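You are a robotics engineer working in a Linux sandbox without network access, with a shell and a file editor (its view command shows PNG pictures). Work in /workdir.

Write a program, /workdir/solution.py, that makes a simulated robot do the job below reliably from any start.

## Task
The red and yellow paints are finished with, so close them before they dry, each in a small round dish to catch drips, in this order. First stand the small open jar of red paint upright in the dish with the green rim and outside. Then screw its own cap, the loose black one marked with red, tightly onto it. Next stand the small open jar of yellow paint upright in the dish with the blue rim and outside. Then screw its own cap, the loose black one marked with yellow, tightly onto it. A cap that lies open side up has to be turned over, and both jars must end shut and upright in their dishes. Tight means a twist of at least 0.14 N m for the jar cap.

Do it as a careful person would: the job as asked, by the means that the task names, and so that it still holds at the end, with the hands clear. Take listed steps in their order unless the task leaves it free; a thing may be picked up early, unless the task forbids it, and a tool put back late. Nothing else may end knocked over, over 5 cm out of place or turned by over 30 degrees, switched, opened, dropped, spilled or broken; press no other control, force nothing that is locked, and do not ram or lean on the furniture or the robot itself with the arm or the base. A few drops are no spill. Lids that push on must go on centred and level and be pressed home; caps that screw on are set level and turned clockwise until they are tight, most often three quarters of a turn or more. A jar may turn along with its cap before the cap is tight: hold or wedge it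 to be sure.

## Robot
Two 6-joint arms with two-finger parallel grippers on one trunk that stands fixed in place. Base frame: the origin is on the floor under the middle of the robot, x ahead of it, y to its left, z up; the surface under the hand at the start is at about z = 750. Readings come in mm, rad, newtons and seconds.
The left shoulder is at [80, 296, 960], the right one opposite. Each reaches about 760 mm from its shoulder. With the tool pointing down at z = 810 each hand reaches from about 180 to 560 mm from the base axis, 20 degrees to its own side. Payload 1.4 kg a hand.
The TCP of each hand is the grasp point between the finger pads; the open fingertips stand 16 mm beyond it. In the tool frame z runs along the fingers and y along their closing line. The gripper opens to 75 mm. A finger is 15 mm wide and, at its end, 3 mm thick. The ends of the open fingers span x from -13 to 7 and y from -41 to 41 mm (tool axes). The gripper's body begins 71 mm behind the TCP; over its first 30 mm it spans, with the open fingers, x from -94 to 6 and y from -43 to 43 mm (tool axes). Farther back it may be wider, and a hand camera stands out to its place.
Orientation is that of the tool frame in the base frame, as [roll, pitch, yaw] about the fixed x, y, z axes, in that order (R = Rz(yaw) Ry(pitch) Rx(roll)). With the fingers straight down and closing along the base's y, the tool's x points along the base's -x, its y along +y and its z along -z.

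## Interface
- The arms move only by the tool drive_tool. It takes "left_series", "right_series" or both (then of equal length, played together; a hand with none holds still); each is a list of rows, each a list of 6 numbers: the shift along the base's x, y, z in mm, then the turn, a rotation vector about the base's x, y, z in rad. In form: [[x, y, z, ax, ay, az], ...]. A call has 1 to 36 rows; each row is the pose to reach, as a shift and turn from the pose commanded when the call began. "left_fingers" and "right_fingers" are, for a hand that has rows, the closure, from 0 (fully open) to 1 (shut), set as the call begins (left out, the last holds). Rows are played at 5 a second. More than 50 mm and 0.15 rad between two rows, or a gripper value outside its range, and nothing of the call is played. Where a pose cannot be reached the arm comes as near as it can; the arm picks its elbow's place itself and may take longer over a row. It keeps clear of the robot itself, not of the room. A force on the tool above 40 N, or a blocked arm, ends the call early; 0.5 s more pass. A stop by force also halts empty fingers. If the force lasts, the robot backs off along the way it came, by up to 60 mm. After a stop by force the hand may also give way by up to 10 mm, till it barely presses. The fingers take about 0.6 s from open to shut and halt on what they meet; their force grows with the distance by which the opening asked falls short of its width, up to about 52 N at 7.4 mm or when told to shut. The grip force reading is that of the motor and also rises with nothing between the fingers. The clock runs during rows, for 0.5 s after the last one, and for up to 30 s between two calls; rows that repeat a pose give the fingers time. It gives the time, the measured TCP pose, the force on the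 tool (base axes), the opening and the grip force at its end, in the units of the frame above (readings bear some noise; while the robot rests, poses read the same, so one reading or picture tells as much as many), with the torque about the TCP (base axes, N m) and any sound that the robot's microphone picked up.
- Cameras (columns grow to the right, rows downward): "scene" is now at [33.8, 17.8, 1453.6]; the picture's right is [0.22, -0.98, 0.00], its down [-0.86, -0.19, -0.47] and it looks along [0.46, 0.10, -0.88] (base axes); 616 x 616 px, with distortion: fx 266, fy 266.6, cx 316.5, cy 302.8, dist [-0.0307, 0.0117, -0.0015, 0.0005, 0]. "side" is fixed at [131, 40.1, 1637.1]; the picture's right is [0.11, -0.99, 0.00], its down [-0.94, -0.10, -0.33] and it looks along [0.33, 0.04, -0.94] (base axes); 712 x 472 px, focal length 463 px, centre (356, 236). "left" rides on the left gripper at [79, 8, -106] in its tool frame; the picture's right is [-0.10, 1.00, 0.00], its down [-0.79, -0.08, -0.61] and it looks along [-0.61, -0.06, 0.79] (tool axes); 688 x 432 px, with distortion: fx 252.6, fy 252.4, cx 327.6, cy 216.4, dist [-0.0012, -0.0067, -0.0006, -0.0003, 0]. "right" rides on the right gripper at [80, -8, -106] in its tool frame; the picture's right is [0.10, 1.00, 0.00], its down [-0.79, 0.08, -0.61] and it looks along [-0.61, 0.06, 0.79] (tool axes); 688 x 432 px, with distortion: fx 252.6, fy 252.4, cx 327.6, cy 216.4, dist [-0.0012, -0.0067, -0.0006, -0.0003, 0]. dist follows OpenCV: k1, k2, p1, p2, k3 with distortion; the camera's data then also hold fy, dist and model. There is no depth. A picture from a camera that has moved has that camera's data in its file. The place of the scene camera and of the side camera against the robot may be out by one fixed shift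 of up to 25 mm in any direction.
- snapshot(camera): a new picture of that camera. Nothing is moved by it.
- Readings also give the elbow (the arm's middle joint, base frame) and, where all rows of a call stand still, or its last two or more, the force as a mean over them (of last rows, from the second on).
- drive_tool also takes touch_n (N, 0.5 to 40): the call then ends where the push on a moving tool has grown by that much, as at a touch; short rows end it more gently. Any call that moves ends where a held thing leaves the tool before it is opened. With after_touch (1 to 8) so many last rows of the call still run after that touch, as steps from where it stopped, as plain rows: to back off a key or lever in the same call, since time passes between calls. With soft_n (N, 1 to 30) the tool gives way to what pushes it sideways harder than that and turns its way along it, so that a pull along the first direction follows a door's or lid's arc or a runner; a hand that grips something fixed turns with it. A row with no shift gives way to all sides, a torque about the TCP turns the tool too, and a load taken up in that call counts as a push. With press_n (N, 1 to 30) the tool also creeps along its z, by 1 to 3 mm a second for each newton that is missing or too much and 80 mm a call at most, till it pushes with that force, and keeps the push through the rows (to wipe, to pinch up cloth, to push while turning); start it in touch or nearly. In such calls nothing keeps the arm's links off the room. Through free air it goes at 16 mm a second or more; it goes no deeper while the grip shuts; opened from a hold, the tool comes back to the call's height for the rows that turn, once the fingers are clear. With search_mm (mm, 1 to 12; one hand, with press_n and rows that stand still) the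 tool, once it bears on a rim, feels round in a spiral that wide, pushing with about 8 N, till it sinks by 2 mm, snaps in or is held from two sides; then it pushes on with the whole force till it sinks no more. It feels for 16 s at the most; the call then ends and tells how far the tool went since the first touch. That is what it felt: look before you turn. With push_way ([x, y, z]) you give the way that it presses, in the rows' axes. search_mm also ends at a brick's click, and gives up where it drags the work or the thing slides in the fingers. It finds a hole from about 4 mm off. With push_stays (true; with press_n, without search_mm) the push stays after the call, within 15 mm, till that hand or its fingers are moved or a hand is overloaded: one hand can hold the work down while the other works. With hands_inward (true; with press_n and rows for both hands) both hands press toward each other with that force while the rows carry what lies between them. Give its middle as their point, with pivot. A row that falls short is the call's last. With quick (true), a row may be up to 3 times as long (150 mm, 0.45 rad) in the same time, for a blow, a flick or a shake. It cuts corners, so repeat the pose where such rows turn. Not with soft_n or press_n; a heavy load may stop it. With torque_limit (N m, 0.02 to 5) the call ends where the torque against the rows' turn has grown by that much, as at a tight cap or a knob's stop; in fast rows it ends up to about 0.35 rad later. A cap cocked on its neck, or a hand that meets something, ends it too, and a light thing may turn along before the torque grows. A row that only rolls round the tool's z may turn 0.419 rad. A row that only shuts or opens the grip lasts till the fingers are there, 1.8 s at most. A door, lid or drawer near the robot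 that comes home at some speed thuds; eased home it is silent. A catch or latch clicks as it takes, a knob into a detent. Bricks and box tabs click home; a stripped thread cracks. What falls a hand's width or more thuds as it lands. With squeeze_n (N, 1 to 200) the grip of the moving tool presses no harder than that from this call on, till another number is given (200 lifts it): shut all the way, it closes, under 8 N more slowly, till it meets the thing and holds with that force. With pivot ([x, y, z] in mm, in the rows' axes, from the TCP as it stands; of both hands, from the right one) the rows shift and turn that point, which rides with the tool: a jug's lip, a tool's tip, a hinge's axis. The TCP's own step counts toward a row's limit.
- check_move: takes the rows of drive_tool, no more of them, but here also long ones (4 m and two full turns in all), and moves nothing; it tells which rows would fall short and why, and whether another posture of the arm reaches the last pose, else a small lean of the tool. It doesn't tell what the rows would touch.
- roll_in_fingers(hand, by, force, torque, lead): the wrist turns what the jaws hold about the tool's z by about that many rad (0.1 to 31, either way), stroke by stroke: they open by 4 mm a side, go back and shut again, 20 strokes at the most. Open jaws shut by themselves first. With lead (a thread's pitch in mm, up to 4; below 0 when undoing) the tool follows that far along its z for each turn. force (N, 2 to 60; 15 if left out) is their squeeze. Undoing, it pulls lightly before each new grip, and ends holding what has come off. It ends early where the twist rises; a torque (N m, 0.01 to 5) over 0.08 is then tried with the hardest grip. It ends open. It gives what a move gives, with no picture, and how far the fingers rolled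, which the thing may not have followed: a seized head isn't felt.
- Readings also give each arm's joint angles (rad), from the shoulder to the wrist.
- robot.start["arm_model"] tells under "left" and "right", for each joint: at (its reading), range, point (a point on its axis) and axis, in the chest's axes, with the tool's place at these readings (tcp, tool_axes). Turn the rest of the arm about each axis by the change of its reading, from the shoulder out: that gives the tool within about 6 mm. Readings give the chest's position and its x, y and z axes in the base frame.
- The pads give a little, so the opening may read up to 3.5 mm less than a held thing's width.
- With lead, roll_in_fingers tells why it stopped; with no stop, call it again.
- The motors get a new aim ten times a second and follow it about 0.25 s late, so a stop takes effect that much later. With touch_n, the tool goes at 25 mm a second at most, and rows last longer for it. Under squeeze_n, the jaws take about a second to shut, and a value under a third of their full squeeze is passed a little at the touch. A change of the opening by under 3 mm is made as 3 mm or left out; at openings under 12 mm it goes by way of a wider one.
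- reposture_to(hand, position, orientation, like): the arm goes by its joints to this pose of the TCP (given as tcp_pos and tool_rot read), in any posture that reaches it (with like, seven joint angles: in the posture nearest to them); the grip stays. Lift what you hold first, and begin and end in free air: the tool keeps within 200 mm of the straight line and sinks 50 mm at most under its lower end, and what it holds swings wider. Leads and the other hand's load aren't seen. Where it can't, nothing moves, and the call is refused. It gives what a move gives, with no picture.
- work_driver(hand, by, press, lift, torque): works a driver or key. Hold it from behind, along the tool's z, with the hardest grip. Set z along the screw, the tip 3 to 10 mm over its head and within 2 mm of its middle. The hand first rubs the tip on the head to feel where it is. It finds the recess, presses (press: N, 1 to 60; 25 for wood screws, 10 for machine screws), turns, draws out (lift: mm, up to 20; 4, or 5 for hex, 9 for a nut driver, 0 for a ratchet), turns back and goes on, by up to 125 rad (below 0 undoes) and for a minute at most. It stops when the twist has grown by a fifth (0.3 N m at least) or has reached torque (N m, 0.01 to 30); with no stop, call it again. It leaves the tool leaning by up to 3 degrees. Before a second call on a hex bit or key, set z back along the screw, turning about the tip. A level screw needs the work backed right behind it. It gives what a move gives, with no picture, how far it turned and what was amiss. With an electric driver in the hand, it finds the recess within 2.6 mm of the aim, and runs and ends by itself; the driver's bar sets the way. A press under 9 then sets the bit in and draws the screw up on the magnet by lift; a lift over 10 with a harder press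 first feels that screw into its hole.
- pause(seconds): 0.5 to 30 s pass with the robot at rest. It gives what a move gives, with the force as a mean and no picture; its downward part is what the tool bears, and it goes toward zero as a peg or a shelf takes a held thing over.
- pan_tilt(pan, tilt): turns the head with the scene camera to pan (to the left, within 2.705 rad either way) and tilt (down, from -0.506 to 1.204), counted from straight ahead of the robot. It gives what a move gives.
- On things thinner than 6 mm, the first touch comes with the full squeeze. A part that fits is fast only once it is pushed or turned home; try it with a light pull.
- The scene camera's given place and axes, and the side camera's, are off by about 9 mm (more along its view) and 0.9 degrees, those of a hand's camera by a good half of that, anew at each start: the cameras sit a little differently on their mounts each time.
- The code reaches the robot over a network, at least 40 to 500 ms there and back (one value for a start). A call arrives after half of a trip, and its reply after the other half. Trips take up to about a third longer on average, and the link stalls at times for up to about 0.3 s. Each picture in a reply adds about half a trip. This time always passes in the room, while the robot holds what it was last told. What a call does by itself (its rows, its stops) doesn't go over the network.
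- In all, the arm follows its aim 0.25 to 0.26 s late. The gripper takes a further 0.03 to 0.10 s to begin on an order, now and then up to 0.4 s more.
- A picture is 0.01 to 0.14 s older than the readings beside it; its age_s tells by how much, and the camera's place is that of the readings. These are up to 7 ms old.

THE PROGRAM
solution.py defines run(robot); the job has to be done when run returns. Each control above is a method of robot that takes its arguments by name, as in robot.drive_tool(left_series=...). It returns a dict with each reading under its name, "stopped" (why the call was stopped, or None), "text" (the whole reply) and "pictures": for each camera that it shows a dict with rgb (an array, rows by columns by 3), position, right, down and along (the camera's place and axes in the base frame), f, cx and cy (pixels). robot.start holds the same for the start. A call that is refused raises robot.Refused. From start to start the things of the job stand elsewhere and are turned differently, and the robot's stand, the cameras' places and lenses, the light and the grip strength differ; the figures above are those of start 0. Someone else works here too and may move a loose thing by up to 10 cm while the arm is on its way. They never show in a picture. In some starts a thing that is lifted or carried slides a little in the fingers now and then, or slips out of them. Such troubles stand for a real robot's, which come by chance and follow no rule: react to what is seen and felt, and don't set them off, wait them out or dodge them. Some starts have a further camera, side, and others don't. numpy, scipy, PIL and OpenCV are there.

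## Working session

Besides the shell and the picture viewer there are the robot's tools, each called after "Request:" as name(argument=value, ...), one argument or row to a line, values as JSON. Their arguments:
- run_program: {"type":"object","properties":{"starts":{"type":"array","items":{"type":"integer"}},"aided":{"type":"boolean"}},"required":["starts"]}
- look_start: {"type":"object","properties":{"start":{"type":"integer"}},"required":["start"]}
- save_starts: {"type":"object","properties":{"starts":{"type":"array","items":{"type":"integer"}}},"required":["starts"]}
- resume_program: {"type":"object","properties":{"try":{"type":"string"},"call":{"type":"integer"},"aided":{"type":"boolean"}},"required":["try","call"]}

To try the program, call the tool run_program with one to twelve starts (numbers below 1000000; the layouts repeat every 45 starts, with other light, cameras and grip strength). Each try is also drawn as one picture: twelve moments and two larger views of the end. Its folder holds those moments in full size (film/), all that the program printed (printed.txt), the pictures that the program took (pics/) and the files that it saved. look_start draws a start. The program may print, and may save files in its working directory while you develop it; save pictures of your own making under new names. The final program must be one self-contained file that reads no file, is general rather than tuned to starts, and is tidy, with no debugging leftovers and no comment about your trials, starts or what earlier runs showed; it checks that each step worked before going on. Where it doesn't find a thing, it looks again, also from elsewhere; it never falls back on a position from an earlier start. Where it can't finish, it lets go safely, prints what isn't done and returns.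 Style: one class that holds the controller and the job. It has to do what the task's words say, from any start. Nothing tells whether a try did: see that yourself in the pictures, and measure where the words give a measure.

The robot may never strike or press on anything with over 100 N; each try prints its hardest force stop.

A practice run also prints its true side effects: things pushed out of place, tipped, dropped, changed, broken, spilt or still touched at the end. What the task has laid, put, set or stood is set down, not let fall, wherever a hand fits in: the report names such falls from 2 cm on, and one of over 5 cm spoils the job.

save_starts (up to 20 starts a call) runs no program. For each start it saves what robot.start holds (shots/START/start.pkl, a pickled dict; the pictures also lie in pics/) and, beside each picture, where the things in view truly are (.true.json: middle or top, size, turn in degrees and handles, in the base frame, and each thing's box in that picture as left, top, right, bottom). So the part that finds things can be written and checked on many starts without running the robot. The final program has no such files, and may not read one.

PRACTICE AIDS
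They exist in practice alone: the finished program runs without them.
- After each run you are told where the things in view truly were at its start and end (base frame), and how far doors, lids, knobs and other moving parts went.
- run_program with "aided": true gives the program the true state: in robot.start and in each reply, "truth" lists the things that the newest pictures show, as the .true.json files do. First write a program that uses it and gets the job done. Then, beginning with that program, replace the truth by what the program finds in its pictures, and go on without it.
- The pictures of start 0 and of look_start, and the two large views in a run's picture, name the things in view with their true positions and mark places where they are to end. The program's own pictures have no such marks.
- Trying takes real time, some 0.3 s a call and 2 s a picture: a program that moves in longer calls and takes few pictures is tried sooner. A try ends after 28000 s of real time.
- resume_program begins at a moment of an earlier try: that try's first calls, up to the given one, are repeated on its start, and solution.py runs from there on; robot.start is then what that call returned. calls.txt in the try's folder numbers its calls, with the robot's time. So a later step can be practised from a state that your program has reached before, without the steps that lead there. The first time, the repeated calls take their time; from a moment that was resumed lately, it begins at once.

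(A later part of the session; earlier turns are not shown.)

```bash
cd /workdir && ls && cat mk.sh && wc -l src/* && cat src/a_head.py
```

```text
__pycache__
ba.py
ba0.pkl
ba10.pkl
base.py
e1.py
e2.py
e3.py
e4.py
fitk.py
ho.py
kin.py
mk.sh
mont.py
off1.py
ortho.py
pics
rect.py
runs
shots
solution.py
spots.py
src
start0
t1.py
tips.py
v
#!/bin/bash
cd /workdir; cat src/[a-f]_*.py src/dev.py $1 > solution.py; python3 -m py_compile solution.py
  326 src/a_head.py
  213 src/b_arm.py
  285 src/c_see.py
   35 src/dev.py
  859 total
"""Stand the red and the yellow paint jar in their dishes and screw their caps on.

Lengths are in mm, angles in rad unless a name says degrees, all in the base frame.
The arms' readings are corrected with the paint spots on the table, which the
hand cameras map at the start and use as landmarks from then on.
"""
from types import SimpleNamespace

import cv2
import numpy as np
from scipy import ndimage
from scipy.optimize import least_squares
from scipy.spatial.transform import Rotation

PAINTS = (("red", "green"), ("yellow", "blue"))     # paint and the colour of its dish
SIDE = {"left": 1.0, "right": -1.0}
JOINTS = [0, 1, 3, 4, 5, 6]
UP = np.array([0.0, 0.0, 1.0])

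TABLE = 750.0
JAR_R, JAR_H, NECK_R, MOUTH_R, SHOULDER_H = 16.0, 36.0, 14.2, 12.0, 26.0
CAP_R, CAP_H, LABEL_R = 15.7, 11.7, 12.5
DISH_R, DISH_H, DISH_FLOOR = 42.0, 30.0, 3.5

OPEN = 75.0
FINGER_MARK = np.array([6.6, 38.5, 8.3])            # where an open finger looks 10 px wide
PLAY = np.array([5.0, 14.0, 11.0, 6.0, 5.0, 5.0]) * 1e-3      # lag of each joint by friction
STIFFNESS = np.array([80.0, 80.0, 80.0, 40.0, 15.0, 15.0])    # N m a rad
STEP = np.array([1.0, 1.0, 1.0, 1.5, 2.0, 3.0]) * 1e-3        # least joint move worth asking for

# x, y (towards the hand's own side), z, heading and lean in degrees
SURVEY = ((330, 200, 950, 0, 0), (400, 160, 890, 45, 0), (380, 120, 900, -70, 0),
          (450, 70, 900, -60, 30), (560, 40, 890, -5, 40), (540, 130, 900, -20, 25))
PARK = (230, 400, 980, 0, 0)


class Setback(Exception):
    """A step did not work out; it may be tried again."""


# ---------------------------------------------------------------- geometry

def turn(vector):
    return Rotation.from_rotvec(vector).as_matrix()


def turn_between(to, start):
    return Rotation.from_matrix(to @ start.T).as_rotvec()


def unit(v):
    return v / np.linalg.norm(v, axis=-1, keepdims=True)


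def wrap(angle):
    return (angle + np.pi) % (2 * np.pi) - np.pi


def ramp(x, zero, one):
    return np.clip((x - zero) / (one - zero), 0, 1)


def tool_turn(heading, lean=0.0):
    """Fingers down, then leaning towards the heading, with the camera behind them."""
    return turn(heading * UP) @ turn([0, -lean, 0]) @ np.diag([-1.0, 1.0, -1.0])


def ring(radius, height, first=0, last=345, count=24):
    a = np.radians(np.linspace(first, last, count))
    return np.c_[radius * np.cos(a), radius * np.sin(a), np.full(count, float(height))]


def finger_points(width):
    """Points on the outside of both fingers, in the tool frame."""
    points = []
    for z, back, thick in ((16, -8, 2), (8, -16, 3.5), (0, -24, 5), (-8, -32, 7), (-16, -40, 9),
                           (-28, -56, 15), (-42, -86, 26)):
        points += [[x, side * (width / 2 + t), z] for x in np.linspace(7, back, 4)
                   for t in (0, thick) for side in (1, -1)]
    return np.array(points)


def hand_points(width, camera):
    """Points on the outside of the whole hand, in the tool frame."""
    half = max(45, width / 2 + 28)
    body = [[x, y, z] for x in (7, -44, -94) for y in (-half, 0, half) for z in (-50, -75)]
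    stalk = [[x, camera[1], -110] for x in (0, 20, 40, 60)]
    lens = [84, camera[1], -110] + 16 * np.r_[np.eye(3), -np.eye(3)]
    wrist = [ring(r, z, 0, 315, 8) + [-44, 0, 0] for r, z in ((30, -130), (45, -180), (45, -250))]
    return np.vstack([finger_points(width), body, stalk, lens, *wrist])


def clearance(points, posts):
    """Least distance from the points to upright posts (x, y, radius, top)."""
    if not len(posts):
        return np.inf
    posts = np.asarray(posts)
    beside = np.linalg.norm(points[:, None, :2] - posts[:, :2], axis=2) - posts[:, 2]
    return np.maximum(beside, points[:, None, 2] - posts[:, 3]).min()


# ---------------------------------------------------------------- pictures

def make_view(camera, picture):
    axes = np.array([picture["right"], picture["down"], picture["along"]]).T
    matrix = np.array([[picture["f"], 0, picture["cx"]],
                       [0, picture.get("fy", picture["f"]), picture["cy"]], [0, 0, 1.0]])
    rgb = picture["rgb"].astype(np.float32)
    return SimpleNamespace(camera=camera, rgb=cv2.GaussianBlur(rgb, (0, 0), 0.6), matrix=matrix,
                           dist=np.array(picture.get("dist", np.zeros(5)), float),
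                           p=np.array(picture["position"], float),
                           R=Rotation.from_matrix(axes).as_matrix(),
                           free=np.ones(rgb.shape[:2], np.float32), maps=None, joints=None)


def project(view, points):
    c = (points - view.p) @ view.R
    depth = np.maximum(c[..., 2], 1e-3)
    x, y = c[..., 0] / depth, c[..., 1] / depth
    k1, k2, p1, p2, k3 = view.dist
    r2 = np.minimum(x * x + y * y, 3.5)
    gain = 1 + r2 * (k1 + r2 * (k2 + r2 * k3))
    x, y = (x * gain + 2 * p1 * x * y + p2 * (r2 + 2 * x * x),
            y * gain + 2 * p2 * x * y + p1 * (r2 + 2 * y * y))
    m = view.matrix
    return np.stack([m[0, 2] + m[0, 0] * x, m[1, 2] + m[1, 1] * y], -1)


def sample(image, pixels):
    """The image at pixels of shape (rows, columns, 2); zero outside of it."""
    pixels = np.clip(pixels, -9, 9999).astype(np.float32)
    return cv2.remap(image, pixels[..., 0], pixels[..., 1], cv2.INTER_LINEAR)


def table_grid(step, xs=(150, 850), ys=(-480, 480)):
    x, y = np.meshgrid(np.arange(*xs, step), np.arange(*ys, step), indexing="ij")
    return np.dstack([x, y, np.full(x.shape, TABLE)])


def log_colour(rgb):
    """Red over green, green over blue and brightness, as logarithms."""
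    log = np.log(rgb + 8)
    return np.stack([log[..., 0] - log[..., 1], log[..., 1] - log[..., 2], log.mean(-1)], -1)


def colour_maps(view):
    """How much each pixel looks like each colour, judged against the table's wood."""
    if view.maps is not None:
        return view.maps
    colour = log_colour(view.rgb)
    pixels = project(view, table_grid(8.0))
    top = sample(colour, pixels)[sample(view.free, pixels) > 0.99]
    top = top[top[:, 2] > 4.3]
    wood = np.array([0.17, 0.25, 5.1])
    if len(top) > 50:
        warmth = top[:, 0] + top[:, 1]
        wood = np.median(top[warmth >= np.percentile(warmth, 45)], axis=0)
    a, b, light = np.moveaxis(colour - (wood - [0.17, 0.26, 0]).astype(np.float32), -1, 0)
    hue, strength = np.arctan2(b, a), np.hypot(a, b)

    def tint(middle, half, least):
        return ramp(np.abs(wrap(hue - middle)), half + 0.12, half) * ramp(strength, least, 1.5 * least)

    dark = ramp(light, -0.55, -1.05)
    off_wood = np.hypot(a - 0.55 * np.clip(0.55 * a + 0.84 * b, 0, 0.4),
                        b - 0.84 * np.clip(0.55 * a + 0.84 * b, 0, 0.4))
    maps = {"red": tint(0.03, 0.3, 0.35), "yellow": tint(1.42, 0.22, 0.38),
            "green": tint(2.6, 0.6, 0.1), "blue": tint(-2.1, 0.7, 0.06),
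            "dark": dark, "black": dark * ramp(strength, 0.6, 0.4),
            "pale": ramp(strength, 0.26, 0.16) * (1 - dark),
            "wood": tint(0.98, 0.25, 0.15) * ramp(strength, 0.6, 0.5) * ramp(light, -0.8, -0.5),
            "thing": np.maximum(dark, ramp(off_wood, 0.08, 0.18))}
    view.maps = {name: m.astype(np.float32) for name, m in maps.items()}
    return view.maps


def find_spots(view):
    """The paint spots in a view: their rays in the camera's axes, and their hues."""
    grid = table_grid(1.0, (120, 900), (-520, 520))
    pixels, way = project(view, grid), grid - view.p
    depth, drop = way @ view.R[:, 2], view.p[2] - TABLE
    usable = ((sample(view.free, pixels) > 0.99) & (depth > 10)
              & (depth ** 2 < 6 * view.matrix[0, 0] * drop) & (np.linalg.norm(way, axis=2) < 4.5 * drop))
    usable = cv2.erode(usable.astype(np.uint8), np.ones((25, 25)), borderValue=0) > 0
    colour = cv2.GaussianBlur(log_colour(sample(view.rgb, pixels)) * np.float32([1, 0.6, 0.25]), (0, 0), 1.5)
    ground = cv2.medianBlur(cv2.medianBlur(colour[::3, ::3].copy(), 5)[::2, ::2].copy(), 5)
    ground = cv2.warpAffine(cv2.GaussianBlur(ground, (0, 0), 0.6), np.float32([[6, 0, 0], [0, 6, 0]]),
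                            colour.shape[1::-1], borderMode=cv2.BORDER_REPLICATE)
    odd = colour - ground
    size, chroma = np.linalg.norm(odd, axis=2), np.linalg.norm(odd[..., :2], axis=2)
    peaks = ((chroma == cv2.dilate(chroma, np.ones((9, 9)))) & (chroma > 0.03) & (chroma < 0.45)
             & usable & (ground[..., 2] > 1.0))
    across = np.mgrid[-12:13, -12:13]
    places, hues = [], []
    for i, j in zip(*np.nonzero(peaks)):
        patch, peak = np.s_[i - 12:i + 13, j - 12:j + 13], chroma[i, j]
        share = odd[patch][..., :2] @ odd[i, j, :2] / peak ** 2
        labels = ndimage.label(share > 0.5)[0]
        spot = labels == labels[12, 12]
        if np.hypot(*across)[spot].max() > 11.5 or spot.sum() < 8:
            continue
        around = ndimage.binary_dilation(spot, iterations=7) & ~ndimage.binary_dilation(spot, iterations=4)
        if (np.percentile(size[patch][around], 85) > min(0.035, 0.55 * peak)
                or size[patch][spot].max() > 2 * peak + 0.02):
            continue
        weight = np.minimum(share - 0.5, 0.3) * spot
        places.append(grid[i, j] + [*((across * weight).sum((1, 2)) / weight.sum()), 0])
        hues.append(np.arctan2(odd[i, j, 1], odd[i, j, 0]))
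    return unit(np.reshape(places, (-1, 3)) - view.p) @ view.R, np.array(hues)


def finger_mark(grey, guess):
    """The pixel in the middle of a dark fingertip where it is 10 px wide, or None."""
    u, v = np.round(guess).astype(int)
    patch = grey[v - 30:v + 35, u - 32:u + 33]
    labels = ndimage.label(patch < 0.5 * (np.percentile(patch, 3) + np.median(patch[:20])))[0]
    if not labels[-1].any():
        return None
    finger = labels == np.bincount(labels[-1][labels[-1] > 0]).argmax()
    slope, cuts = np.gradient(patch, axis=1), []
    for row, line in enumerate(finger):
        columns = np.nonzero(line)[0]
        if 6 <= len(columns) <= 15 and columns[0] > 3 and columns[-1] < len(line) - 4:
            edges = []
            for first, sign in ((columns[0] - 2, -1), (columns[-1] - 1, 1)):
                k = first + np.argmax(sign * slope[row, first:first + 4])
                a, b, c = sign * slope[row, k - 1:k + 2]
                edges.append(k + 0.5 * (a - c) / min(a - 2 * b + c, -1e-6))
            cuts.append([row, edges[1] - edges[0], np.mean(edges)])
    if len(cuts) < 6:
        return None
    rows, widths, middles = np.array(cuts).T
    taper = np.polyfit(rows, widths, 1)
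    if not 0.5 < taper[0] < 1.2 or np.std(widths - np.polyval(taper, rows)) > 0.5:
        return None
    row = (10 - taper[1]) / taper[0]
    return np.array([np.polyval(np.polyfit(rows, middles, 1), row) + u - 32, row + v - 30])


def probe(view, name, feet, points):
    """Mean of a colour map at points about each foot, whose x axis faces the camera.

    It is nan where most of the points are hidden or out of the picture.
    """
    ahead = unit((view.p - feet) * [1, 1, 0] + [1e-6, 0, 0])
    axes = np.stack([ahead, np.cross(UP, ahead), np.broadcast_to(UP, ahead.shape)], 1)
    pixels = project(view, feet[:, None] + points @ axes)
    free = sample(view.free, pixels)
    mean = (sample(colour_maps(view)[name], pixels) * free).sum(1) / np.maximum(free.sum(1), 1e-6)
    return np.where(free.mean(1) > 0.6, mean, np.nan)


def likeness(view, kind, colour, feet):
    """From 0 to 1: how much the view looks as if such a thing stood on each foot."""
    def share(name, *rings):
        return probe(view, name, feet, np.vstack(rings))

    if kind == "jar":
        rim = share(colour, ring(13, JAR_H), ring(10.5, JAR_H, 90, 270, 9), ring(14, JAR_H - 4, -60, 60, 7))
        beyond = share(colour, ring(18, JAR_H, 90, 270, 13))
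        return rim * (1 - 0.8 * beyond) * (1 - share("black", ring(15, JAR_H - 9, -60, 60, 9)))
    if kind == "cap":
        wall = share("dark", ring(14.5, CAP_H), *(ring(CAP_R, h, -60, 60, 9) for h in (3, 7)))
        beyond = share("dark", ring(19.5, CAP_H, 90, 270, 13), ring(21, 0, -70, 70, 9))
        top = share(colour, ring(3, CAP_H, 0, 300, 6), ring(7, CAP_H, 0, 330, 12), ring(10, CAP_H))
        black = share("black", ring(CAP_R, 6, -60, 60, 9))
        return wall * (1 - 0.8 * beyond) * ramp(top, 0.03, 0.3) * ramp(black, 0.1, 0.5)
    if kind == "dish":
        inside = share("pale", ring(37, DISH_H), ring(31, DISH_H))
        return inside * (1 - share("pale", ring(46, DISH_H, 70, 290, 20), ring(47, 4, -60, 60, 9)))
    height = {"tall": JAR_H, "low": CAP_H}[kind]
    return share("thing", ring(12.5, height - 1), *(ring(13, h * height, -75, 75, 7) for h in (0.3, 0.6)))


def joint_likeness(views, kind, colour, feet):
    """The likeness over all the views that show each foot."""
    scores = np.array([likeness(view, kind, colour, feet) for view in views])
    return np.nansum(scores, axis=0) / np.maximum(np.isfinite(scores).sum(0), 1)


def circle_edges(view, centre, axis, arcs):
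    """Points and tangents of arcs (radius, height, first, last) about an axis; 0 degrees faces the camera."""
    side = unit(np.cross(axis, view.p - centre))
    axes = np.array([np.cross(side, axis), side, axis])
    points = np.vstack([ring(r, h, a, b, int((b - a) / 6) + 1) for r, h, a, b in arcs])
    return points @ axes, np.cross(UP, points) @ axes


def fit_edges(view, centre, points, tangents, ways, reach, darker=None):
    """Slide a contour about a centre along the given ways till it lies on the picture's edges.

    darker is +1 or -1 for each point if its inner or outer side is known to be the darker.
    Returns the centre and the share of the contour that lies on an edge.
    """
    pixels = project(view, centre + points)
    along = unit(project(view, centre + points + 0.01 * tangents) - pixels)
    normals = np.c_[along[:, 1], -along[:, 0]]
    outward = project(view, centre + 1.05 * points) - pixels
    normals *= np.where((normals * outward).sum(1) < 0, -0.9, 0.9)[:, None]
    free = sample(view.free, pixels[None])[0]
    ways = np.array(ways, float)
    for span in (reach, reach / 4, reach / 16):
        steps = np.stack(np.meshgrid(*[np.linspace(-span, span, 13)] * len(ways)), -1).reshape(-1, len(ways))
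        centres = centre + steps @ ways
        pixels = project(view, centres[:, None] + points)
        change = sample(view.rgb, pixels + normals) - sample(view.rgb, pixels - normals)
        edge = np.linalg.norm(change, axis=2) if darker is None else np.maximum(change.sum(2) * darker, 0) / 1.7
        scores = (np.sqrt(edge + 4) * free).sum(1)
        centre = centres[scores.argmax()]
    return centre, ((edge[scores.argmax()] > 15) * free).sum() / len(free)


def sharpen(view, kind, foot):
    """The exact foot of a thing that stands near the given one."""
    level = np.eye(3)[:2]
    if kind == "jar":
        arcs = [(MOUTH_R, 0, 0, 354), (NECK_R, 0, 90, 270)]
        top = foot + JAR_H * UP
        return fit_edges(view, top, *circle_edges(view, top, UP, arcs), level, 3)[0] - JAR_H * UP
    if kind == "cap":
        arcs = [(CAP_R, CAP_H / 2, 85, 275), (CAP_R, -CAP_H / 2, -85, 85)]
        middle = foot + CAP_H / 2 * UP
        return fit_edges(view, middle, *circle_edges(view, middle, UP, arcs), level, 3, 1)[0] - CAP_H / 2 * UP
    top = foot + DISH_H * UP
    arcs = [(DISH_R - 1.5, 0, 0, 354), (DISH_R, 0, 90, 270)]
    return fit_edges(view, top, *circle_edges(view, top, UP, arcs), level, 4)[0] - DISH_H * UP
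```

```bash
cd /workdir && cat src/b_arm.py && cat src/dev.py && cat t1.py
```

```text
class PaintCloser:
    """The controller of both arms and the job that they do."""

    def __init__(self, robot):
        self.robot = robot
        self.reading = robot.start
        self.arms = {hand: self.make_arm(hand) for hand in SIDE}
        self.spots, self.hues = np.zeros((0, 3)), np.zeros(0)
        self.lift = 0.0             # how much higher the arms stand over the table than they are told to
        self.scene_pose = None
        self.things = {}            # (kind, colour): the middle of its foot
        self.clutter = np.zeros((0, 4))

    # ------------------------------------------------------------ the arms' model

    def make_arm(self, hand):
        start = self.robot.start
        model, chest = start["arm_model"][hand], np.array(start["chest position"])
        p, R = self.read_pose(hand)
        camera = make_view(hand, start["pictures"][hand])
        told = ((camera.p - p) @ R, R.T @ camera.R)
        at = np.array(model["at"])[JOINTS]
        return SimpleNamespace(
            at=at, limits=np.array(model["range"])[JOINTS], points=np.array(model["point"])[JOINTS] + chest,
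            axes=unit(np.array(model["axis"])[JOINTS]), tcp=np.array(model["tcp"]) + chest,
            tool=Rotation.from_matrix(np.array(model["tool_axes"]).T).as_matrix(),
            told_mount=told, mount=told, zero=np.zeros(6), fixes=[], fix_weights=None,
            joints=at.copy(), aim=at.copy(), aim_pose=(p, R), lag=np.array([-PLAY, PLAY]), width=OPEN)

    def read_pose(self, hand):
        return (np.array(self.reading[hand + "_tcp_pos"]),
                Rotation.from_euler("xyz", self.reading[hand + "_tool_rot"]).as_matrix())

    def chain(self, hand, joints):
        """The tool's place, axes and Jacobian by the arm's plain model."""
        arm = self.arms[hand]
        R, shift, points, axes = np.eye(3), np.zeros(3), [], []
        for point, axis, step in zip(arm.points, arm.axes, turn(arm.axes * (joints - arm.at)[:, None])):
            points.append(R @ point + shift)
            axes.append(R @ axis)
            shift, R = shift + R @ (point - step @ point), R @ step
        p = R @ arm.tcp + shift
        return p, R @ arm.tool, np.vstack([np.cross(axes, p - points).T, np.transpose(axes)])

    def true_chain(self, hand, joints):
        """The same with the joints' true zeros and what the cameras found at postures like this."""
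        arm = self.arms[hand]
        p, R, jacobian = self.chain(hand, joints + arm.zero)
        p = p + self.lift * UP
        if arm.fixes:
            fix = self.kinship(joints[None], np.array([f[0] for f in arm.fixes]))[0] @ arm.fix_weights
            p, R = p + fix[:3], turn(fix[3:]) @ R
        return p, R, jacobian

    @staticmethod
    def kinship(a, b):
        gap = (((a[:, None] - b) * [1, 1, 1, 0.7, 0.7, 0.4]) ** 2).sum(2)
        return np.exp(-gap / 0.5) + 0.3 * np.exp(-gap / 0.02)

    def add_fix(self, hand, joints, p, R):
        """Remember where the tool truly was at these joint readings; older finds count less."""
        arm = self.arms[hand]
        model_p, model_R, _ = self.chain(hand, joints + arm.zero)
        arm.fixes.append((joints, np.r_[p - model_p - self.lift * UP, turn_between(R, model_R)]))
        postures, errors = (np.array(column) for column in zip(*arm.fixes))
        doubt = np.r_[np.full(len(postures) - 1, 0.2), 0.02]
        arm.fix_weights = np.linalg.solve(self.kinship(postures, postures) + np.diag(doubt), errors)

    def solve(self, hand, p, R, joints, chain=None):
        """The joint readings for a pose of the tool, near the given ones; None if it is out of reach."""
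        limits, scale = self.arms[hand].limits, np.array([1, 1, 1, 200, 200, 200])
        for _ in range(40):
            at_p, at_R, jacobian = (chain or self.true_chain)(hand, joints)
            error = np.r_[p - at_p, turn_between(R, at_R)] * scale
            if np.linalg.norm(error) < 0.03:
                return joints
            jacobian = jacobian * scale[:, None]
            step = np.linalg.solve(jacobian.T @ jacobian + 20 * np.eye(6), jacobian.T @ error)
            joints = joints + step * min(1, 0.4 / np.abs(step).max())
            if chain is None:
                joints = np.clip(joints, limits[:, 0] + 0.04, limits[:, 1] - 0.04)
        return None

    def posture(self, hand, p, R):
        """The joint readings for a pose, elbow up, and the room that they leave; None if out of reach."""
        joints = self.solve(hand, p, R, np.array([0.4, 0.8, 1.6, 0.4, 1.57, 0.0]))
        if joints is None:
            return None, 0.0
        limits = self.arms[hand].limits
        return joints, min((joints - limits[:, 0]).min(), (limits[:, 1] - joints).min(), joints[2] - 0.4)

    def pose(self, hand):
        return self.true_chain(hand, self.arms[hand].joints)[:2]

    def heading_to(self, hand, p):
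        """The heading of a place as seen from the hand's shoulder."""
        way = p - self.arms[hand].points[0]
        return np.arctan2(way[1], way[0])

    # ------------------------------------------------------------ moving

    def send(self, hand, aims, **options):
        """Play joint aims as rows and take up the readings."""
        arm = self.arms[hand]
        for first in range(0, len(aims), 36):
            poses = [self.chain(hand, aim)[:2] for aim in aims[first:first + 36]]
            rows = [[*map(float, p - arm.aim_pose[0]), *map(float, turn_between(R, arm.aim_pose[1]))]
                    for p, R in poses]
            self.reading = self.robot.drive_tool(**{hand + "_series": rows}, **options)
            arm.aim, arm.aim_pose = aims[first:first + 36][-1], poses[-1]
            arm.width = self.reading[hand + "_width"]
            rough = np.array(self.reading[hand + "_joint angles"])[JOINTS]
            exact = self.solve(hand, *self.read_pose(hand), rough, self.chain)
            arm.joints = rough if exact is None else exact
            if self.reading["stopped"]:
                arm.aim, arm.aim_pose = arm.joints, self.read_pose(hand)
                raise Setback(f"the {hand} arm {self.reading['stopped']}")

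    def follow(self, hand, path, push=None, learn=True):
        """Lead the joints along a path, ahead of it by their friction and by what a push needs."""
        arm = self.arms[hand]
        expected, aim, aims = arm.joints, arm.aim, []
        way = np.zeros(6)
        for joints in path:
            moves = np.abs(joints - expected) > STEP
            way = np.where(moves, np.sign(joints - expected), way)
            load = 0.0 if push is None else self.true_chain(hand, joints)[2][:3].T @ push / 1000 / STIFFNESS
            aim = np.where(moves | (way != 0) & (way * (joints - expected) > 0),
                           joints + np.where(way > 0, arm.lag[1], arm.lag[0]) + load, aim)
            expected = np.where(moves, joints, expected)
            aims.append(aim)
        self.send(hand, aims + [aim])
        if learn:
            lag = arm.aim - arm.joints
            arm.lag[1] = np.where(way > 0, np.clip(lag, -PLAY, 3 * PLAY), arm.lag[1])
            arm.lag[0] = np.where(way < 0, np.clip(lag, -3 * PLAY, PLAY), arm.lag[0])

    @staticmethod
    def eased(length):
        """Shares of a way of so many rows at full speed, with a gentle start and end."""
        count = int(np.ceil(length + min(3, 2 * np.sqrt(length)) + 1e-6))
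        speed = np.minimum(np.minimum(np.arange(1, count + 1), np.arange(count, 0, -1)), 4)
        return np.cumsum(speed) / speed.sum()

    def line(self, hand, p, R, speed):
        """The joints' path for a straight way of the tool, at so many mm a row."""
        joints = self.arms[hand].joints
        start_p, start_R = self.pose(hand)
        swing, path = turn_between(R, start_R), []
        for share in self.eased(max(np.linalg.norm(p - start_p), 300 * np.linalg.norm(swing)) / speed):
            joints = self.solve(hand, start_p + share * (p - start_p), turn(share * swing) @ start_R, joints)
            if joints is None:
                raise Setback(f"the {hand} arm cannot reach along its way")
            path.append(joints)
        return path

    def move(self, hand, p, R=None, speed=25.0, within=None):
        """Move the tool straight to a true pose; with within, correct till it is that near."""
        R = self.pose(hand)[1] if R is None else R
        self.follow(hand, self.line(hand, p, R, speed))
        for _ in range(6 if within else 0):
            at_p, at_R = self.pose(hand)
            if np.linalg.norm(at_p - p) < within and np.linalg.norm(turn_between(R, at_R)) < 0.01 * within:
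                break
            self.follow(hand, self.line(hand, p, R, speed))

    def swing(self, hand, joints):
        """Go to a posture with all joints moving evenly."""
        start = self.arms[hand].joints
        poses = [self.chain(hand, start + share * (joints - start)) for share in np.linspace(0, 1, 11)]
        pace = max(max(np.linalg.norm(b[0] - a[0]) / 32, np.linalg.norm(turn_between(b[1], a[1])) / 0.1)
                   for a, b in zip(poses, poses[1:]))
        self.follow(hand, [start + share * (joints - start) for share in self.eased(10 * pace)])

    def travel(self, hand, p, R):
        """Go to a pose in free air, by way of higher ones if something stands between."""
        goal = self.posture(hand, p, R)[0]
        if goal is None:
            raise Setback(f"the {hand} arm cannot reach {np.round(p)}")
        start, (start_p, start_R) = self.arms[hand].joints, self.pose(hand)
        body, posts = self.hand_points(hand), self.posts()

        def room(joints):
            at_p, at_R, _ = self.true_chain(hand, joints)
            points = at_p + body @ at_R.T
            return min(clearance(points, posts), points[:, 2].min() - TABLE)

        needed = min(25, room(start) - 3, room(goal) - 3)
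        for rise in (0, 30, 60, 100):
            stops = [self.solve(hand, start_p + rise * UP, start_R, start), self.solve(hand, p + rise * UP, R, goal)]
            stops = [own if stop is None else stop for stop, own in zip(stops, (start, goal))]
            if all(room(stops[0] + share * (stops[1] - stops[0])) > needed for share in np.linspace(0, 1, 20)):
                break
        for joints in stops + [goal]:
            if np.abs(joints - self.arms[hand].joints).max() > 0.03:
                self.swing(hand, joints)

    def go_to(self, hand, station):
        x, y, z, heading, lean = station
        self.travel(hand, np.array([x, SIDE[hand] * y, z], float),
                    tool_turn(SIDE[hand] * np.radians(heading), np.radians(lean)))

    def grip(self, hand, width, force=200):
        """Set the fingers' opening; at 0 they shut with this force. Returns the opening that they reach."""
        rows = 8 if width == 0 else 3
        self.send(hand, [self.arms[hand].aim] * rows, squeeze_n=force, **{hand + "_fingers": 1 - width / OPEN})
        return self.arms[hand].width

    def hand_points(self, hand, width=None):
        arm = self.arms[hand]
        return hand_points(arm.width if width is None else width, arm.mount[0])


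import pickle, time, traceback
np.set_printoptions(precision=2, suppress=True, linewidth=190)
class Dev(PaintCloser):
    def __init__(self, robot):
        self.logf=open('dev.txt','w'); self.views=[]; self.trk=[]; self.tag=''
        super().__init__(robot)
    def say(self,*a):
        print('%6.1f'%self.reading['time'],*a,file=self.logf,flush=True)
    def take(self,camera):
        v=super().take(camera); self.views.append(v); v.tag=self.tag; v.time=self.reading['time']; v.prior=(v.p,v.R)
        if camera in SIDE: v.mount=self.arms[camera].mount; v.width=self.arms[camera].width
        return v
    def look(self,hand):
        v=super().look(hand)
        self.say('  look',len(self.views)-1,hand,'spots',len(v.rays),v.agree,'d',(v.p+130*v.R[:,2])-(v.prior[0]+130*v.prior[1][:,2]),np.degrees(turn_between(v.R,v.prior[1])))
        return v
    def send(self,hand,aims,**o):
        try: super().send(hand,aims,**o)
        finally:
            r=self.reading;a=self.arms[hand]
            self.trk.append(dict(t=r['time'],hand=hand,tag=self.tag,aim=a.aim.copy(),q=a.joints.copy(),pose=self.pose(hand),F=r[hand+'_contact_force'],T=r[hand+'_ft_torque'],w=a.width,gf=r[hand+'_gripper_force'],J=self.chain(hand,a.joints)[2]))
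            extra=[l for l in r['text'].split('\n') if not l.startswith(('time','left','right','chest','head'))]
            if extra: self.say('  TEXT',extra)
    def dump(self):
        out=[]
        for v in self.views:
            d=dict(vars(v)); d['rgb']=cv2.imencode('.png',np.round(v.rgb).astype(np.uint8))[1]; d['maps']=None; d['free']=np.packbits(v.free>0.5); out.append(d)
        pickle.dump(dict(views=out,trk=self.trk,state={k:v for k,v in vars(self).items() if k not in('robot','logf','views','trk','reading')}),open('dump.pkl','wb'))
def devrun(robot,f):
    d=Dev(robot)
    try: f(d)
    except Exception: d.say(traceback.format_exc()); print(traceback.format_exc()[-600:])
    finally: d.dump()
def run(robot):
    def f(d):
        t=time.process_time();views=d.survey();d.say('placed',len(views),len(d.spots),'lift',d.lift,time.process_time()-t)
        for h,a in d.arms.items(): d.say(h,np.degrees(a.zero),a.mount[0]-a.told_mount[0],np.degrees(turn_between(a.mount[1],a.told_mount[1])),np.abs([x[1] for x in a.fixes]).max(0)*[1,1,1,57,57,57])
        t=time.process_time();d.take_stock(views);d.say(d.things,len(d.clutter),time.process_time()-t)
        h='left';p=np.array([440,120,775.]);R=tool_turn(-0.2)
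        p,R=(np.array([480,180,775.]),tool_turn(-0.2)) if clearance(p[None],d.posts())<60 else (p,R)
        def st(tag,p,R):
            a,b=d.pose(h);A=d.arms[h];J=d.chain(h,A.joints)[2]
            tau=J.T@np.r_[np.array(d.reading[h+'_contact_force'])/1000,d.reading[h+'_ft_torque']]
            d.say(tag,a-p,np.degrees(turn_between(b,R)),'lag',(A.aim-A.joints)*1000,'tau',tau,d.reading[h+'_contact_force'])
        d.travel(h,p+60*UP,R);d.look(h)
        for dp in([0,0,0],[10,0,0],[0,0,0],[0,10,0],[0,0,0],[0,0,10],[0,0,0]):
            d.move(h,p+dp,R,speed=10);st('first',p+dp,R);t=d.reading['time'];d.move(h,p+dp,R,within=0.6);st('then %.1f'%(d.reading['time']-t),p+dp,R);d.look(h)
        q=d.solve(h,p-9*UP,R,d.arms[h].joints)
        for F in(4,8,15,25,30):
            J=d.chain(h,q)[2];d.send(h,[q+J[:3].T@(-F*UP)/1000/STIFFNESS]*5);st('push %d'%F,p-9*UP,R);d.look(h)
        d.move(h,p+60*UP,R);d.go_to(h,PARK)
    devrun(robot,f)
```

```bash
cd /workdir && cat src/c_see.py
```

```text
    # ------------------------------------------------------------ where the cameras are

    def take(self, camera):
        """A new picture, with its camera placed by the arm's model or as it was mapped."""
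        view = make_view(camera, self.robot.snapshot(camera=camera)["pictures"][camera])
        if camera not in SIDE:
            if self.scene_pose:
                view.p, view.R = self.scene_pose
            return view
        arm = self.arms[camera]
        R = view.R @ arm.told_mount[1].T
        joints = self.solve(camera, view.p - R @ arm.told_mount[0], R, arm.joints, self.chain)
        view.joints = arm.joints = arm.joints if joints is None else joints
        view.p, view.R = self.camera_pose(camera, view.joints)
        self.hide_fingers(view, arm.width)
        return view

    def camera_pose(self, hand, joints):
        p, R, _ = self.true_chain(hand, joints)
        place, axes = self.arms[hand].mount
        return p + R @ place, R @ axes

    def tool_view(self, view):
        """The same picture with its camera placed in the tool frame."""
        place, axes = self.arms[view.camera].mount
        return SimpleNamespace(**{**vars(view), "p": place, "R": axes})

    def hide_fingers(self, view, width):
        own, fingers = self.tool_view(view), finger_points(width)
        hidden = np.zeros(view.free.shape, np.uint8)
        for side in (1, -1):
            pixels = project(own, fingers[side * fingers[:, 1] >= 0])
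            cv2.fillConvexPoly(hidden, cv2.convexHull(np.round(pixels).astype(np.int32)), 1)
        hidden[int(project(own, np.array([7.0, 0, -45]))[1]):] = 1
        view.free = 1 - cv2.dilate(hidden, np.ones((5, 5))).astype(np.float32)

    def pair_spots(self, view, p, R, tolerance):
        """Which of a view's spots are which landmarks, if its camera is at this pose."""
        if not len(view.rays) or not len(self.spots):
            return np.zeros(0, int), np.zeros(0, int)
        gaps = np.linalg.norm(view.rays[:, None] - unit(self.spots - p) @ R, axis=2)
        gaps += np.abs(wrap(view.hues[:, None] - self.hues)) > 0.6
        own = np.nonzero(gaps.min(1) < tolerance)[0]
        return own, gaps.argmin(1)[own]

    def fit_camera(self, view, R, tolerances, doubt):
        """Fit a camera's pose to the landmarks, from the axes R on; doubt is that of the view's own pose.

        Returns the pose and how many spots agree with it.
        """
        x = np.r_[0, 0, 0, turn_between(R, view.R)]
        pivot = view.p + 130 * view.R[:, 2]

        def pose(x):
            return pivot + x[:3] + turn(x[3:]) @ (view.p - pivot), turn(x[3:]) @ view.R

        def errors(x):
            p, R = pose(x)
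            reach = np.linalg.norm(self.spots[known] - p, axis=1, keepdims=True)
            miss = ((self.spots[known] - p) / reach @ R - view.rays[own]) / np.hypot(0.001, 0.2 / reach)
            return np.r_[(miss / (1 + (miss ** 2).sum(1, keepdims=True) / 4) ** 0.35).ravel(),
                         x / np.repeat(doubt, 3)]

        x[:3] = (turn(x[3:]) - np.eye(3)) @ (pivot - view.p)
        for tolerance in tolerances:
            own, known = self.pair_spots(view, *pose(x), tolerance)
            x = least_squares(errors, x, x_scale=np.repeat([1, 0.005], 3), method="lm").x
        return *pose(x), len(self.pair_spots(view, *pose(x), 0.008)[0])

    def match_roughly(self, view):
        """Place a camera whose pose may be off by many degrees; True if enough spots agree."""
        seen, known = view.rays @ view.R.T, unit(self.spots - view.p)
        own, other = np.nonzero((np.linalg.norm(seen[:, None] - known, axis=2) < 0.28)
                                & (np.abs(wrap(view.hues[:, None] - self.hues)) < 0.5))
        seen, known = seen[own], known[other]
        guesses = [turn(b * spin) @ turn(np.cross(a, b)) for a, b in zip(seen, known)
                   for spin in np.arange(-0.15, 0.16, 0.03)]
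        guesses.sort(key=lambda g: -np.exp(-((seen @ g.T - known) ** 2).sum(1) / 0.02 ** 2).sum())
        fits = [self.fit_camera(view, g @ view.R, (0.035, 0.025, 0.015, 0.01), (20, 0.08)) for g in guesses[:8]]
        p, R, count = max(fits, key=lambda fit: fit[2], default=(None, None, 0))
        if count >= 7:
            view.p, view.R = p, R
        return count >= 7

    def add_spots(self, view):
        new = np.setdiff1d(np.arange(len(view.rays)), self.pair_spots(view, view.p, view.R, 0.025)[0])
        ways = view.rays[new] @ view.R.T
        self.spots = np.r_[self.spots, view.p + ways * (TABLE - view.p[2]) / ways[:, 2:]]
        self.hues = np.r_[self.hues, view.hues[new]]

    def find_mount(self, hand, views):
        """Place a hand's camera against its open fingertips."""
        own = self.tool_view(views[0])
        marks = FINGER_MARK * np.array([[1, 1, 1], [1, -1, 1]])
        for level in (70, 50, 100):
            grey = np.percentile([view.rgb.mean(2) for view in views], level, axis=0)
            pixels = [finger_mark(grey, guess) for guess in project(own, marks)]
            if all(pixel is not None for pixel in pixels):
                shift = least_squares(lambda d: (project(own, marks - d) - pixels).ravel(), np.zeros(3)).x
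                self.arms[hand].mount = (own.p + shift, own.R)
                return
        raise Setback(f"the {hand} camera does not show its fingertips clearly")

    def adjust(self, views, tolerance):
        """Fit the cameras, the landmarks, the joints' zeros and the cameras' tilts to each other."""
        pairs = [self.pair_spots(view, view.p, view.R, tolerance) for view in views]
        counts = np.bincount(np.concatenate([known for _, known in pairs]), minlength=len(self.spots))
        first_spot = 6 * len(views)
        first_arm = {"left": first_spot + 2 * len(counts), "right": first_spot + 2 * len(counts) + 9}
        size = first_arm["right"] + 10
        for _ in range(6):
            normal, slope = 1e-4 * np.eye(size), np.zeros(size)

            def add(error, columns, jacobian, doubt):
                error, jacobian = error / doubt, jacobian / np.reshape(doubt, (-1, 1))
                normal[np.ix_(columns, columns)] += jacobian.T @ jacobian
                slope[columns] += jacobian.T @ error

            for k, (view, (own, known)) in enumerate(zip(views, pairs)):
                columns = list(range(6 * k, 6 * k + 6))
                for ray, j in zip(view.rays[own] @ view.R.T, known):
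                    reach = np.linalg.norm(self.spots[j] - view.p)
                    way = (self.spots[j] - view.p) / reach
                    across = (np.eye(3) - np.outer(way, way)) / reach
                    add(way - ray, columns + [first_spot + 2 * j, first_spot + 2 * j + 1],
                        np.c_[-across, np.cross(np.eye(3), ray).T * -1, across[:, :2]],
                        np.hypot(0.001, np.linalg.norm(way - ray) / 1.5))
                if view.camera not in SIDE:
                    add(np.r_[view.p - view.told[0], turn_between(view.R, view.told[1])], columns,
                        np.eye(6), np.repeat([25, 0.03], 3))
                    continue
                arm, first = self.arms[view.camera], first_arm[view.camera]
                p, R = self.camera_pose(view.camera, view.joints)
                tcp, _, jacobian = self.true_chain(view.camera, view.joints)
                jacobian[:3] += np.cross(jacobian[3:].T, p - tcp).T
                tilt = np.r_[np.cross(R.T, p - tcp).T, R]
                add(np.r_[view.p - p, turn_between(view.R, R)], columns + list(range(first, first + 9)) + [size - 1],
                    np.c_[np.eye(6), -jacobian, -tilt, -np.eye(6)[2]], np.repeat([1.2, 0.005], 3))
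            for hand, first in first_arm.items():
                arm = self.arms[hand]
                add(np.r_[arm.zero, turn_between(arm.told_mount[1].T, arm.mount[1].T)], list(range(first, first + 9)),
                    np.eye(9), np.array([0.02, 0.02, 0.02, 0.06, 0.06, 0.06, 0.008, 0.008, 0.008]))
            add(np.array([self.lift]), [size - 1], np.eye(1), 5.0)

            step = -np.linalg.solve(normal, slope)
            for view, change in zip(views, step[:first_spot].reshape(-1, 6)):
                view.p, view.R = view.p + change[:3], turn(change[3:]) @ view.R
            self.spots[:, :2] += step[first_spot:first_arm["left"]].reshape(-1, 2)
            self.lift += step[-1]
            for hand, first in first_arm.items():
                arm = self.arms[hand]
                tilt = turn(arm.mount[1] @ step[first + 6:first + 9])
                anchor = FINGER_MARK * [1, 0, 1]
                arm.zero = arm.zero + step[first:first + 6]
                arm.mount = (anchor + tilt @ (arm.mount[0] - anchor), tilt @ arm.mount[1])
        self.spots, self.hues = self.spots[counts >= 2], self.hues[counts >= 2]

    def note_fix(self, view):
        place, axes = self.arms[view.camera].mount
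        R = view.R @ axes.T
        self.add_fix(view.camera, view.joints, view.p - R @ place, R)

    def map_table(self, scene, hand_views):
        """Map the table's spots and calibrate both arms by them; returns the views that were placed."""
        for hand, views in hand_views.items():
            self.find_mount(hand, views)
            for view in views:
                self.hide_fingers(view, OPEN)
        views = [scene] + [view for views in hand_views.values() for view in views]
        for view in views:
            view.told = (view.p, view.R)
            view.rays, view.hues = find_spots(view)
        self.add_spots(scene)
        placed = [scene]
        for view in 2 * views[1:]:
            if not any(view is other for other in placed) and self.match_roughly(view):
                self.add_spots(view)
                placed.append(view)
        if any(sum(view.camera == hand for view in placed) < 3 for hand in SIDE):
            raise Setback("the hand cameras find too few landmarks on the table")
        self.adjust(placed, 0.02)
        for view in placed:
            view.rays, view.hues = find_spots(view)
            self.add_spots(view)
        self.adjust(placed, 0.012)
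        self.adjust(placed, 0.006)
        self.scene_pose = (scene.p, scene.R)
        for view in placed[1:]:
            self.note_fix(view)
        return placed

    def survey(self):
        """Look over the table with all cameras; the arms end parked."""
        for hand in SIDE:
            self.go_to(hand, PARK)
        self.robot.pan_tilt(pan=0.0, tilt=1.05)
        scene, hand_views = self.take("scene"), {hand: [] for hand in SIDE}
        for hand, views in hand_views.items():
            for station in SURVEY:
                self.go_to(hand, station)
                views.append(self.take(hand))
            self.go_to(hand, PARK)
        return self.map_table(scene, hand_views)

    def look(self, hand):
        """A picture of a hand's camera, placed by the landmarks; it also corrects the arm's model."""
        view = self.take(hand)
        view.rays, view.hues = find_spots(view)
        p, R, view.agree = self.fit_camera(view, view.R, (0.035, 0.02, 0.01), (1.5, 0.008))
        if view.agree >= 3:
            view.p, view.R = p, R
            self.note_fix(view)
        return view

    # ------------------------------------------------------------ where the things are

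    @staticmethod
    def scan(views, kind, colour, xs, ys, height=TABLE, step=2.0):
        """The feet in a range, and how much the views look as if such a thing stood on each."""
        feet = table_grid(step, xs, ys).reshape(-1, 3) + (height - TABLE) * UP
        parts = np.array_split(feet, len(feet) // 5000 + 1)
        return feet, np.concatenate([joint_likeness(views, kind, colour, part) for part in parts])

    def find_near(self, view, kind, colour, foot, reach=12):
        """The exact foot of a thing near the given one, or None if the view does not show it there."""
        feet, scores = self.scan([view], kind, colour, foot[0] + np.array([-reach, reach + 1]),
                                 foot[1] + np.array([-reach, reach + 1]), foot[2], 1.0)
        if scores.max() < 0.45:
            return None
        return sharpen(view, kind, feet[scores > 0.95 * scores.max()].mean(0))

    def find_anywhere(self, views, kind, colour):
        """The foot of a thing wherever it is on the table, or None."""
        feet, scores = self.scan(views, kind, colour, (190, 780), (-360, 360), step=4.0 if kind == "dish" else 3.0)
        found = []
        while scores.max() > 0.3 and len(found) < 4:
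            foot = feet[scores.argmax()]
            scores[np.linalg.norm(feet - foot, axis=1) < (60 if kind == "dish" else 20)] = 0
            near, close = self.scan(views, kind, colour, foot[0] + np.array([-5, 6]), foot[1] + np.array([-5, 6]), step=1.0)
            foot, score = near[close > 0.97 * close.max()].mean(0), close.max()
            if kind == "dish":
                score *= self.dish_colour(views, colour, foot)
            found.append((score, foot))
        score, foot = max(found, key=lambda item: item[0], default=(0, None))
        return foot if score > 0.35 else None

    @staticmethod
    def dish_colour(views, colour, foot):
        """From 0 to 1: how clearly the dish at this foot has a rim and an outside of this colour."""
        outside = np.vstack([ring(DISH_R - 0.5, DISH_H), ring(DISH_R - 1, DISH_H - 4, -70, 70, 12),
                             ring(DISH_R - 3, DISH_H - 9, -70, 70, 12)])
        shares = {name: np.nan_to_num([probe(view, name, foot[None], outside)[0] for view in views]).max()
                  for _, name in PAINTS}
        return ramp(shares[colour], 0, 0.08) * shares[colour] / (sum(shares.values()) + 1e-6)

    def map_clutter(self, views):
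        """Posts wherever something of a jar's or a cap's size stands, other than the things of the job."""
        posts = []
        for kind, height, least in (("tall", JAR_H + 3, 0.75), ("low", CAP_H, 0.65)):
            feet, scores = self.scan(views, kind, None, (190, 820), (-450, 450), step=4.0)
            for (own, _), foot in self.things.items():
                scores[np.linalg.norm(feet - foot, axis=1) < (DISH_R + 20 if own == "dish" else 26)] = 0
            for post in posts:
                scores[np.linalg.norm(feet[:, :2] - post[:2], axis=1) < 24] = 0
            while scores.max() > least:
                foot = feet[scores.argmax()]
                posts.append([*foot[:2], JAR_R, TABLE + height])
                scores[np.linalg.norm(feet - foot, axis=1) < 24] = 0
        self.clutter = np.reshape(posts, (-1, 4))

    def posts(self, *but):
        """All that stands on the table as posts (x, y, radius, top), but for the given things."""
        sizes = {"jar": (JAR_R, JAR_H + 3), "cap": (CAP_R, CAP_H), "dish": (DISH_R, DISH_H)}
        own = [[*foot[:2], sizes[name[0]][0], foot[2] + sizes[name[0]][1]]
               for name, foot in self.things.items() if name not in but]
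        return np.r_[self.clutter, np.reshape(own, (-1, 4))]

    def take_stock(self, views):
        for paint, dish in PAINTS:
            for name in (("jar", paint), ("cap", paint), ("dish", dish)):
                foot = self.find_anywhere(views, *name)
                if foot is not None:
                    self.things[name] = foot
        self.map_clutter(views)
```

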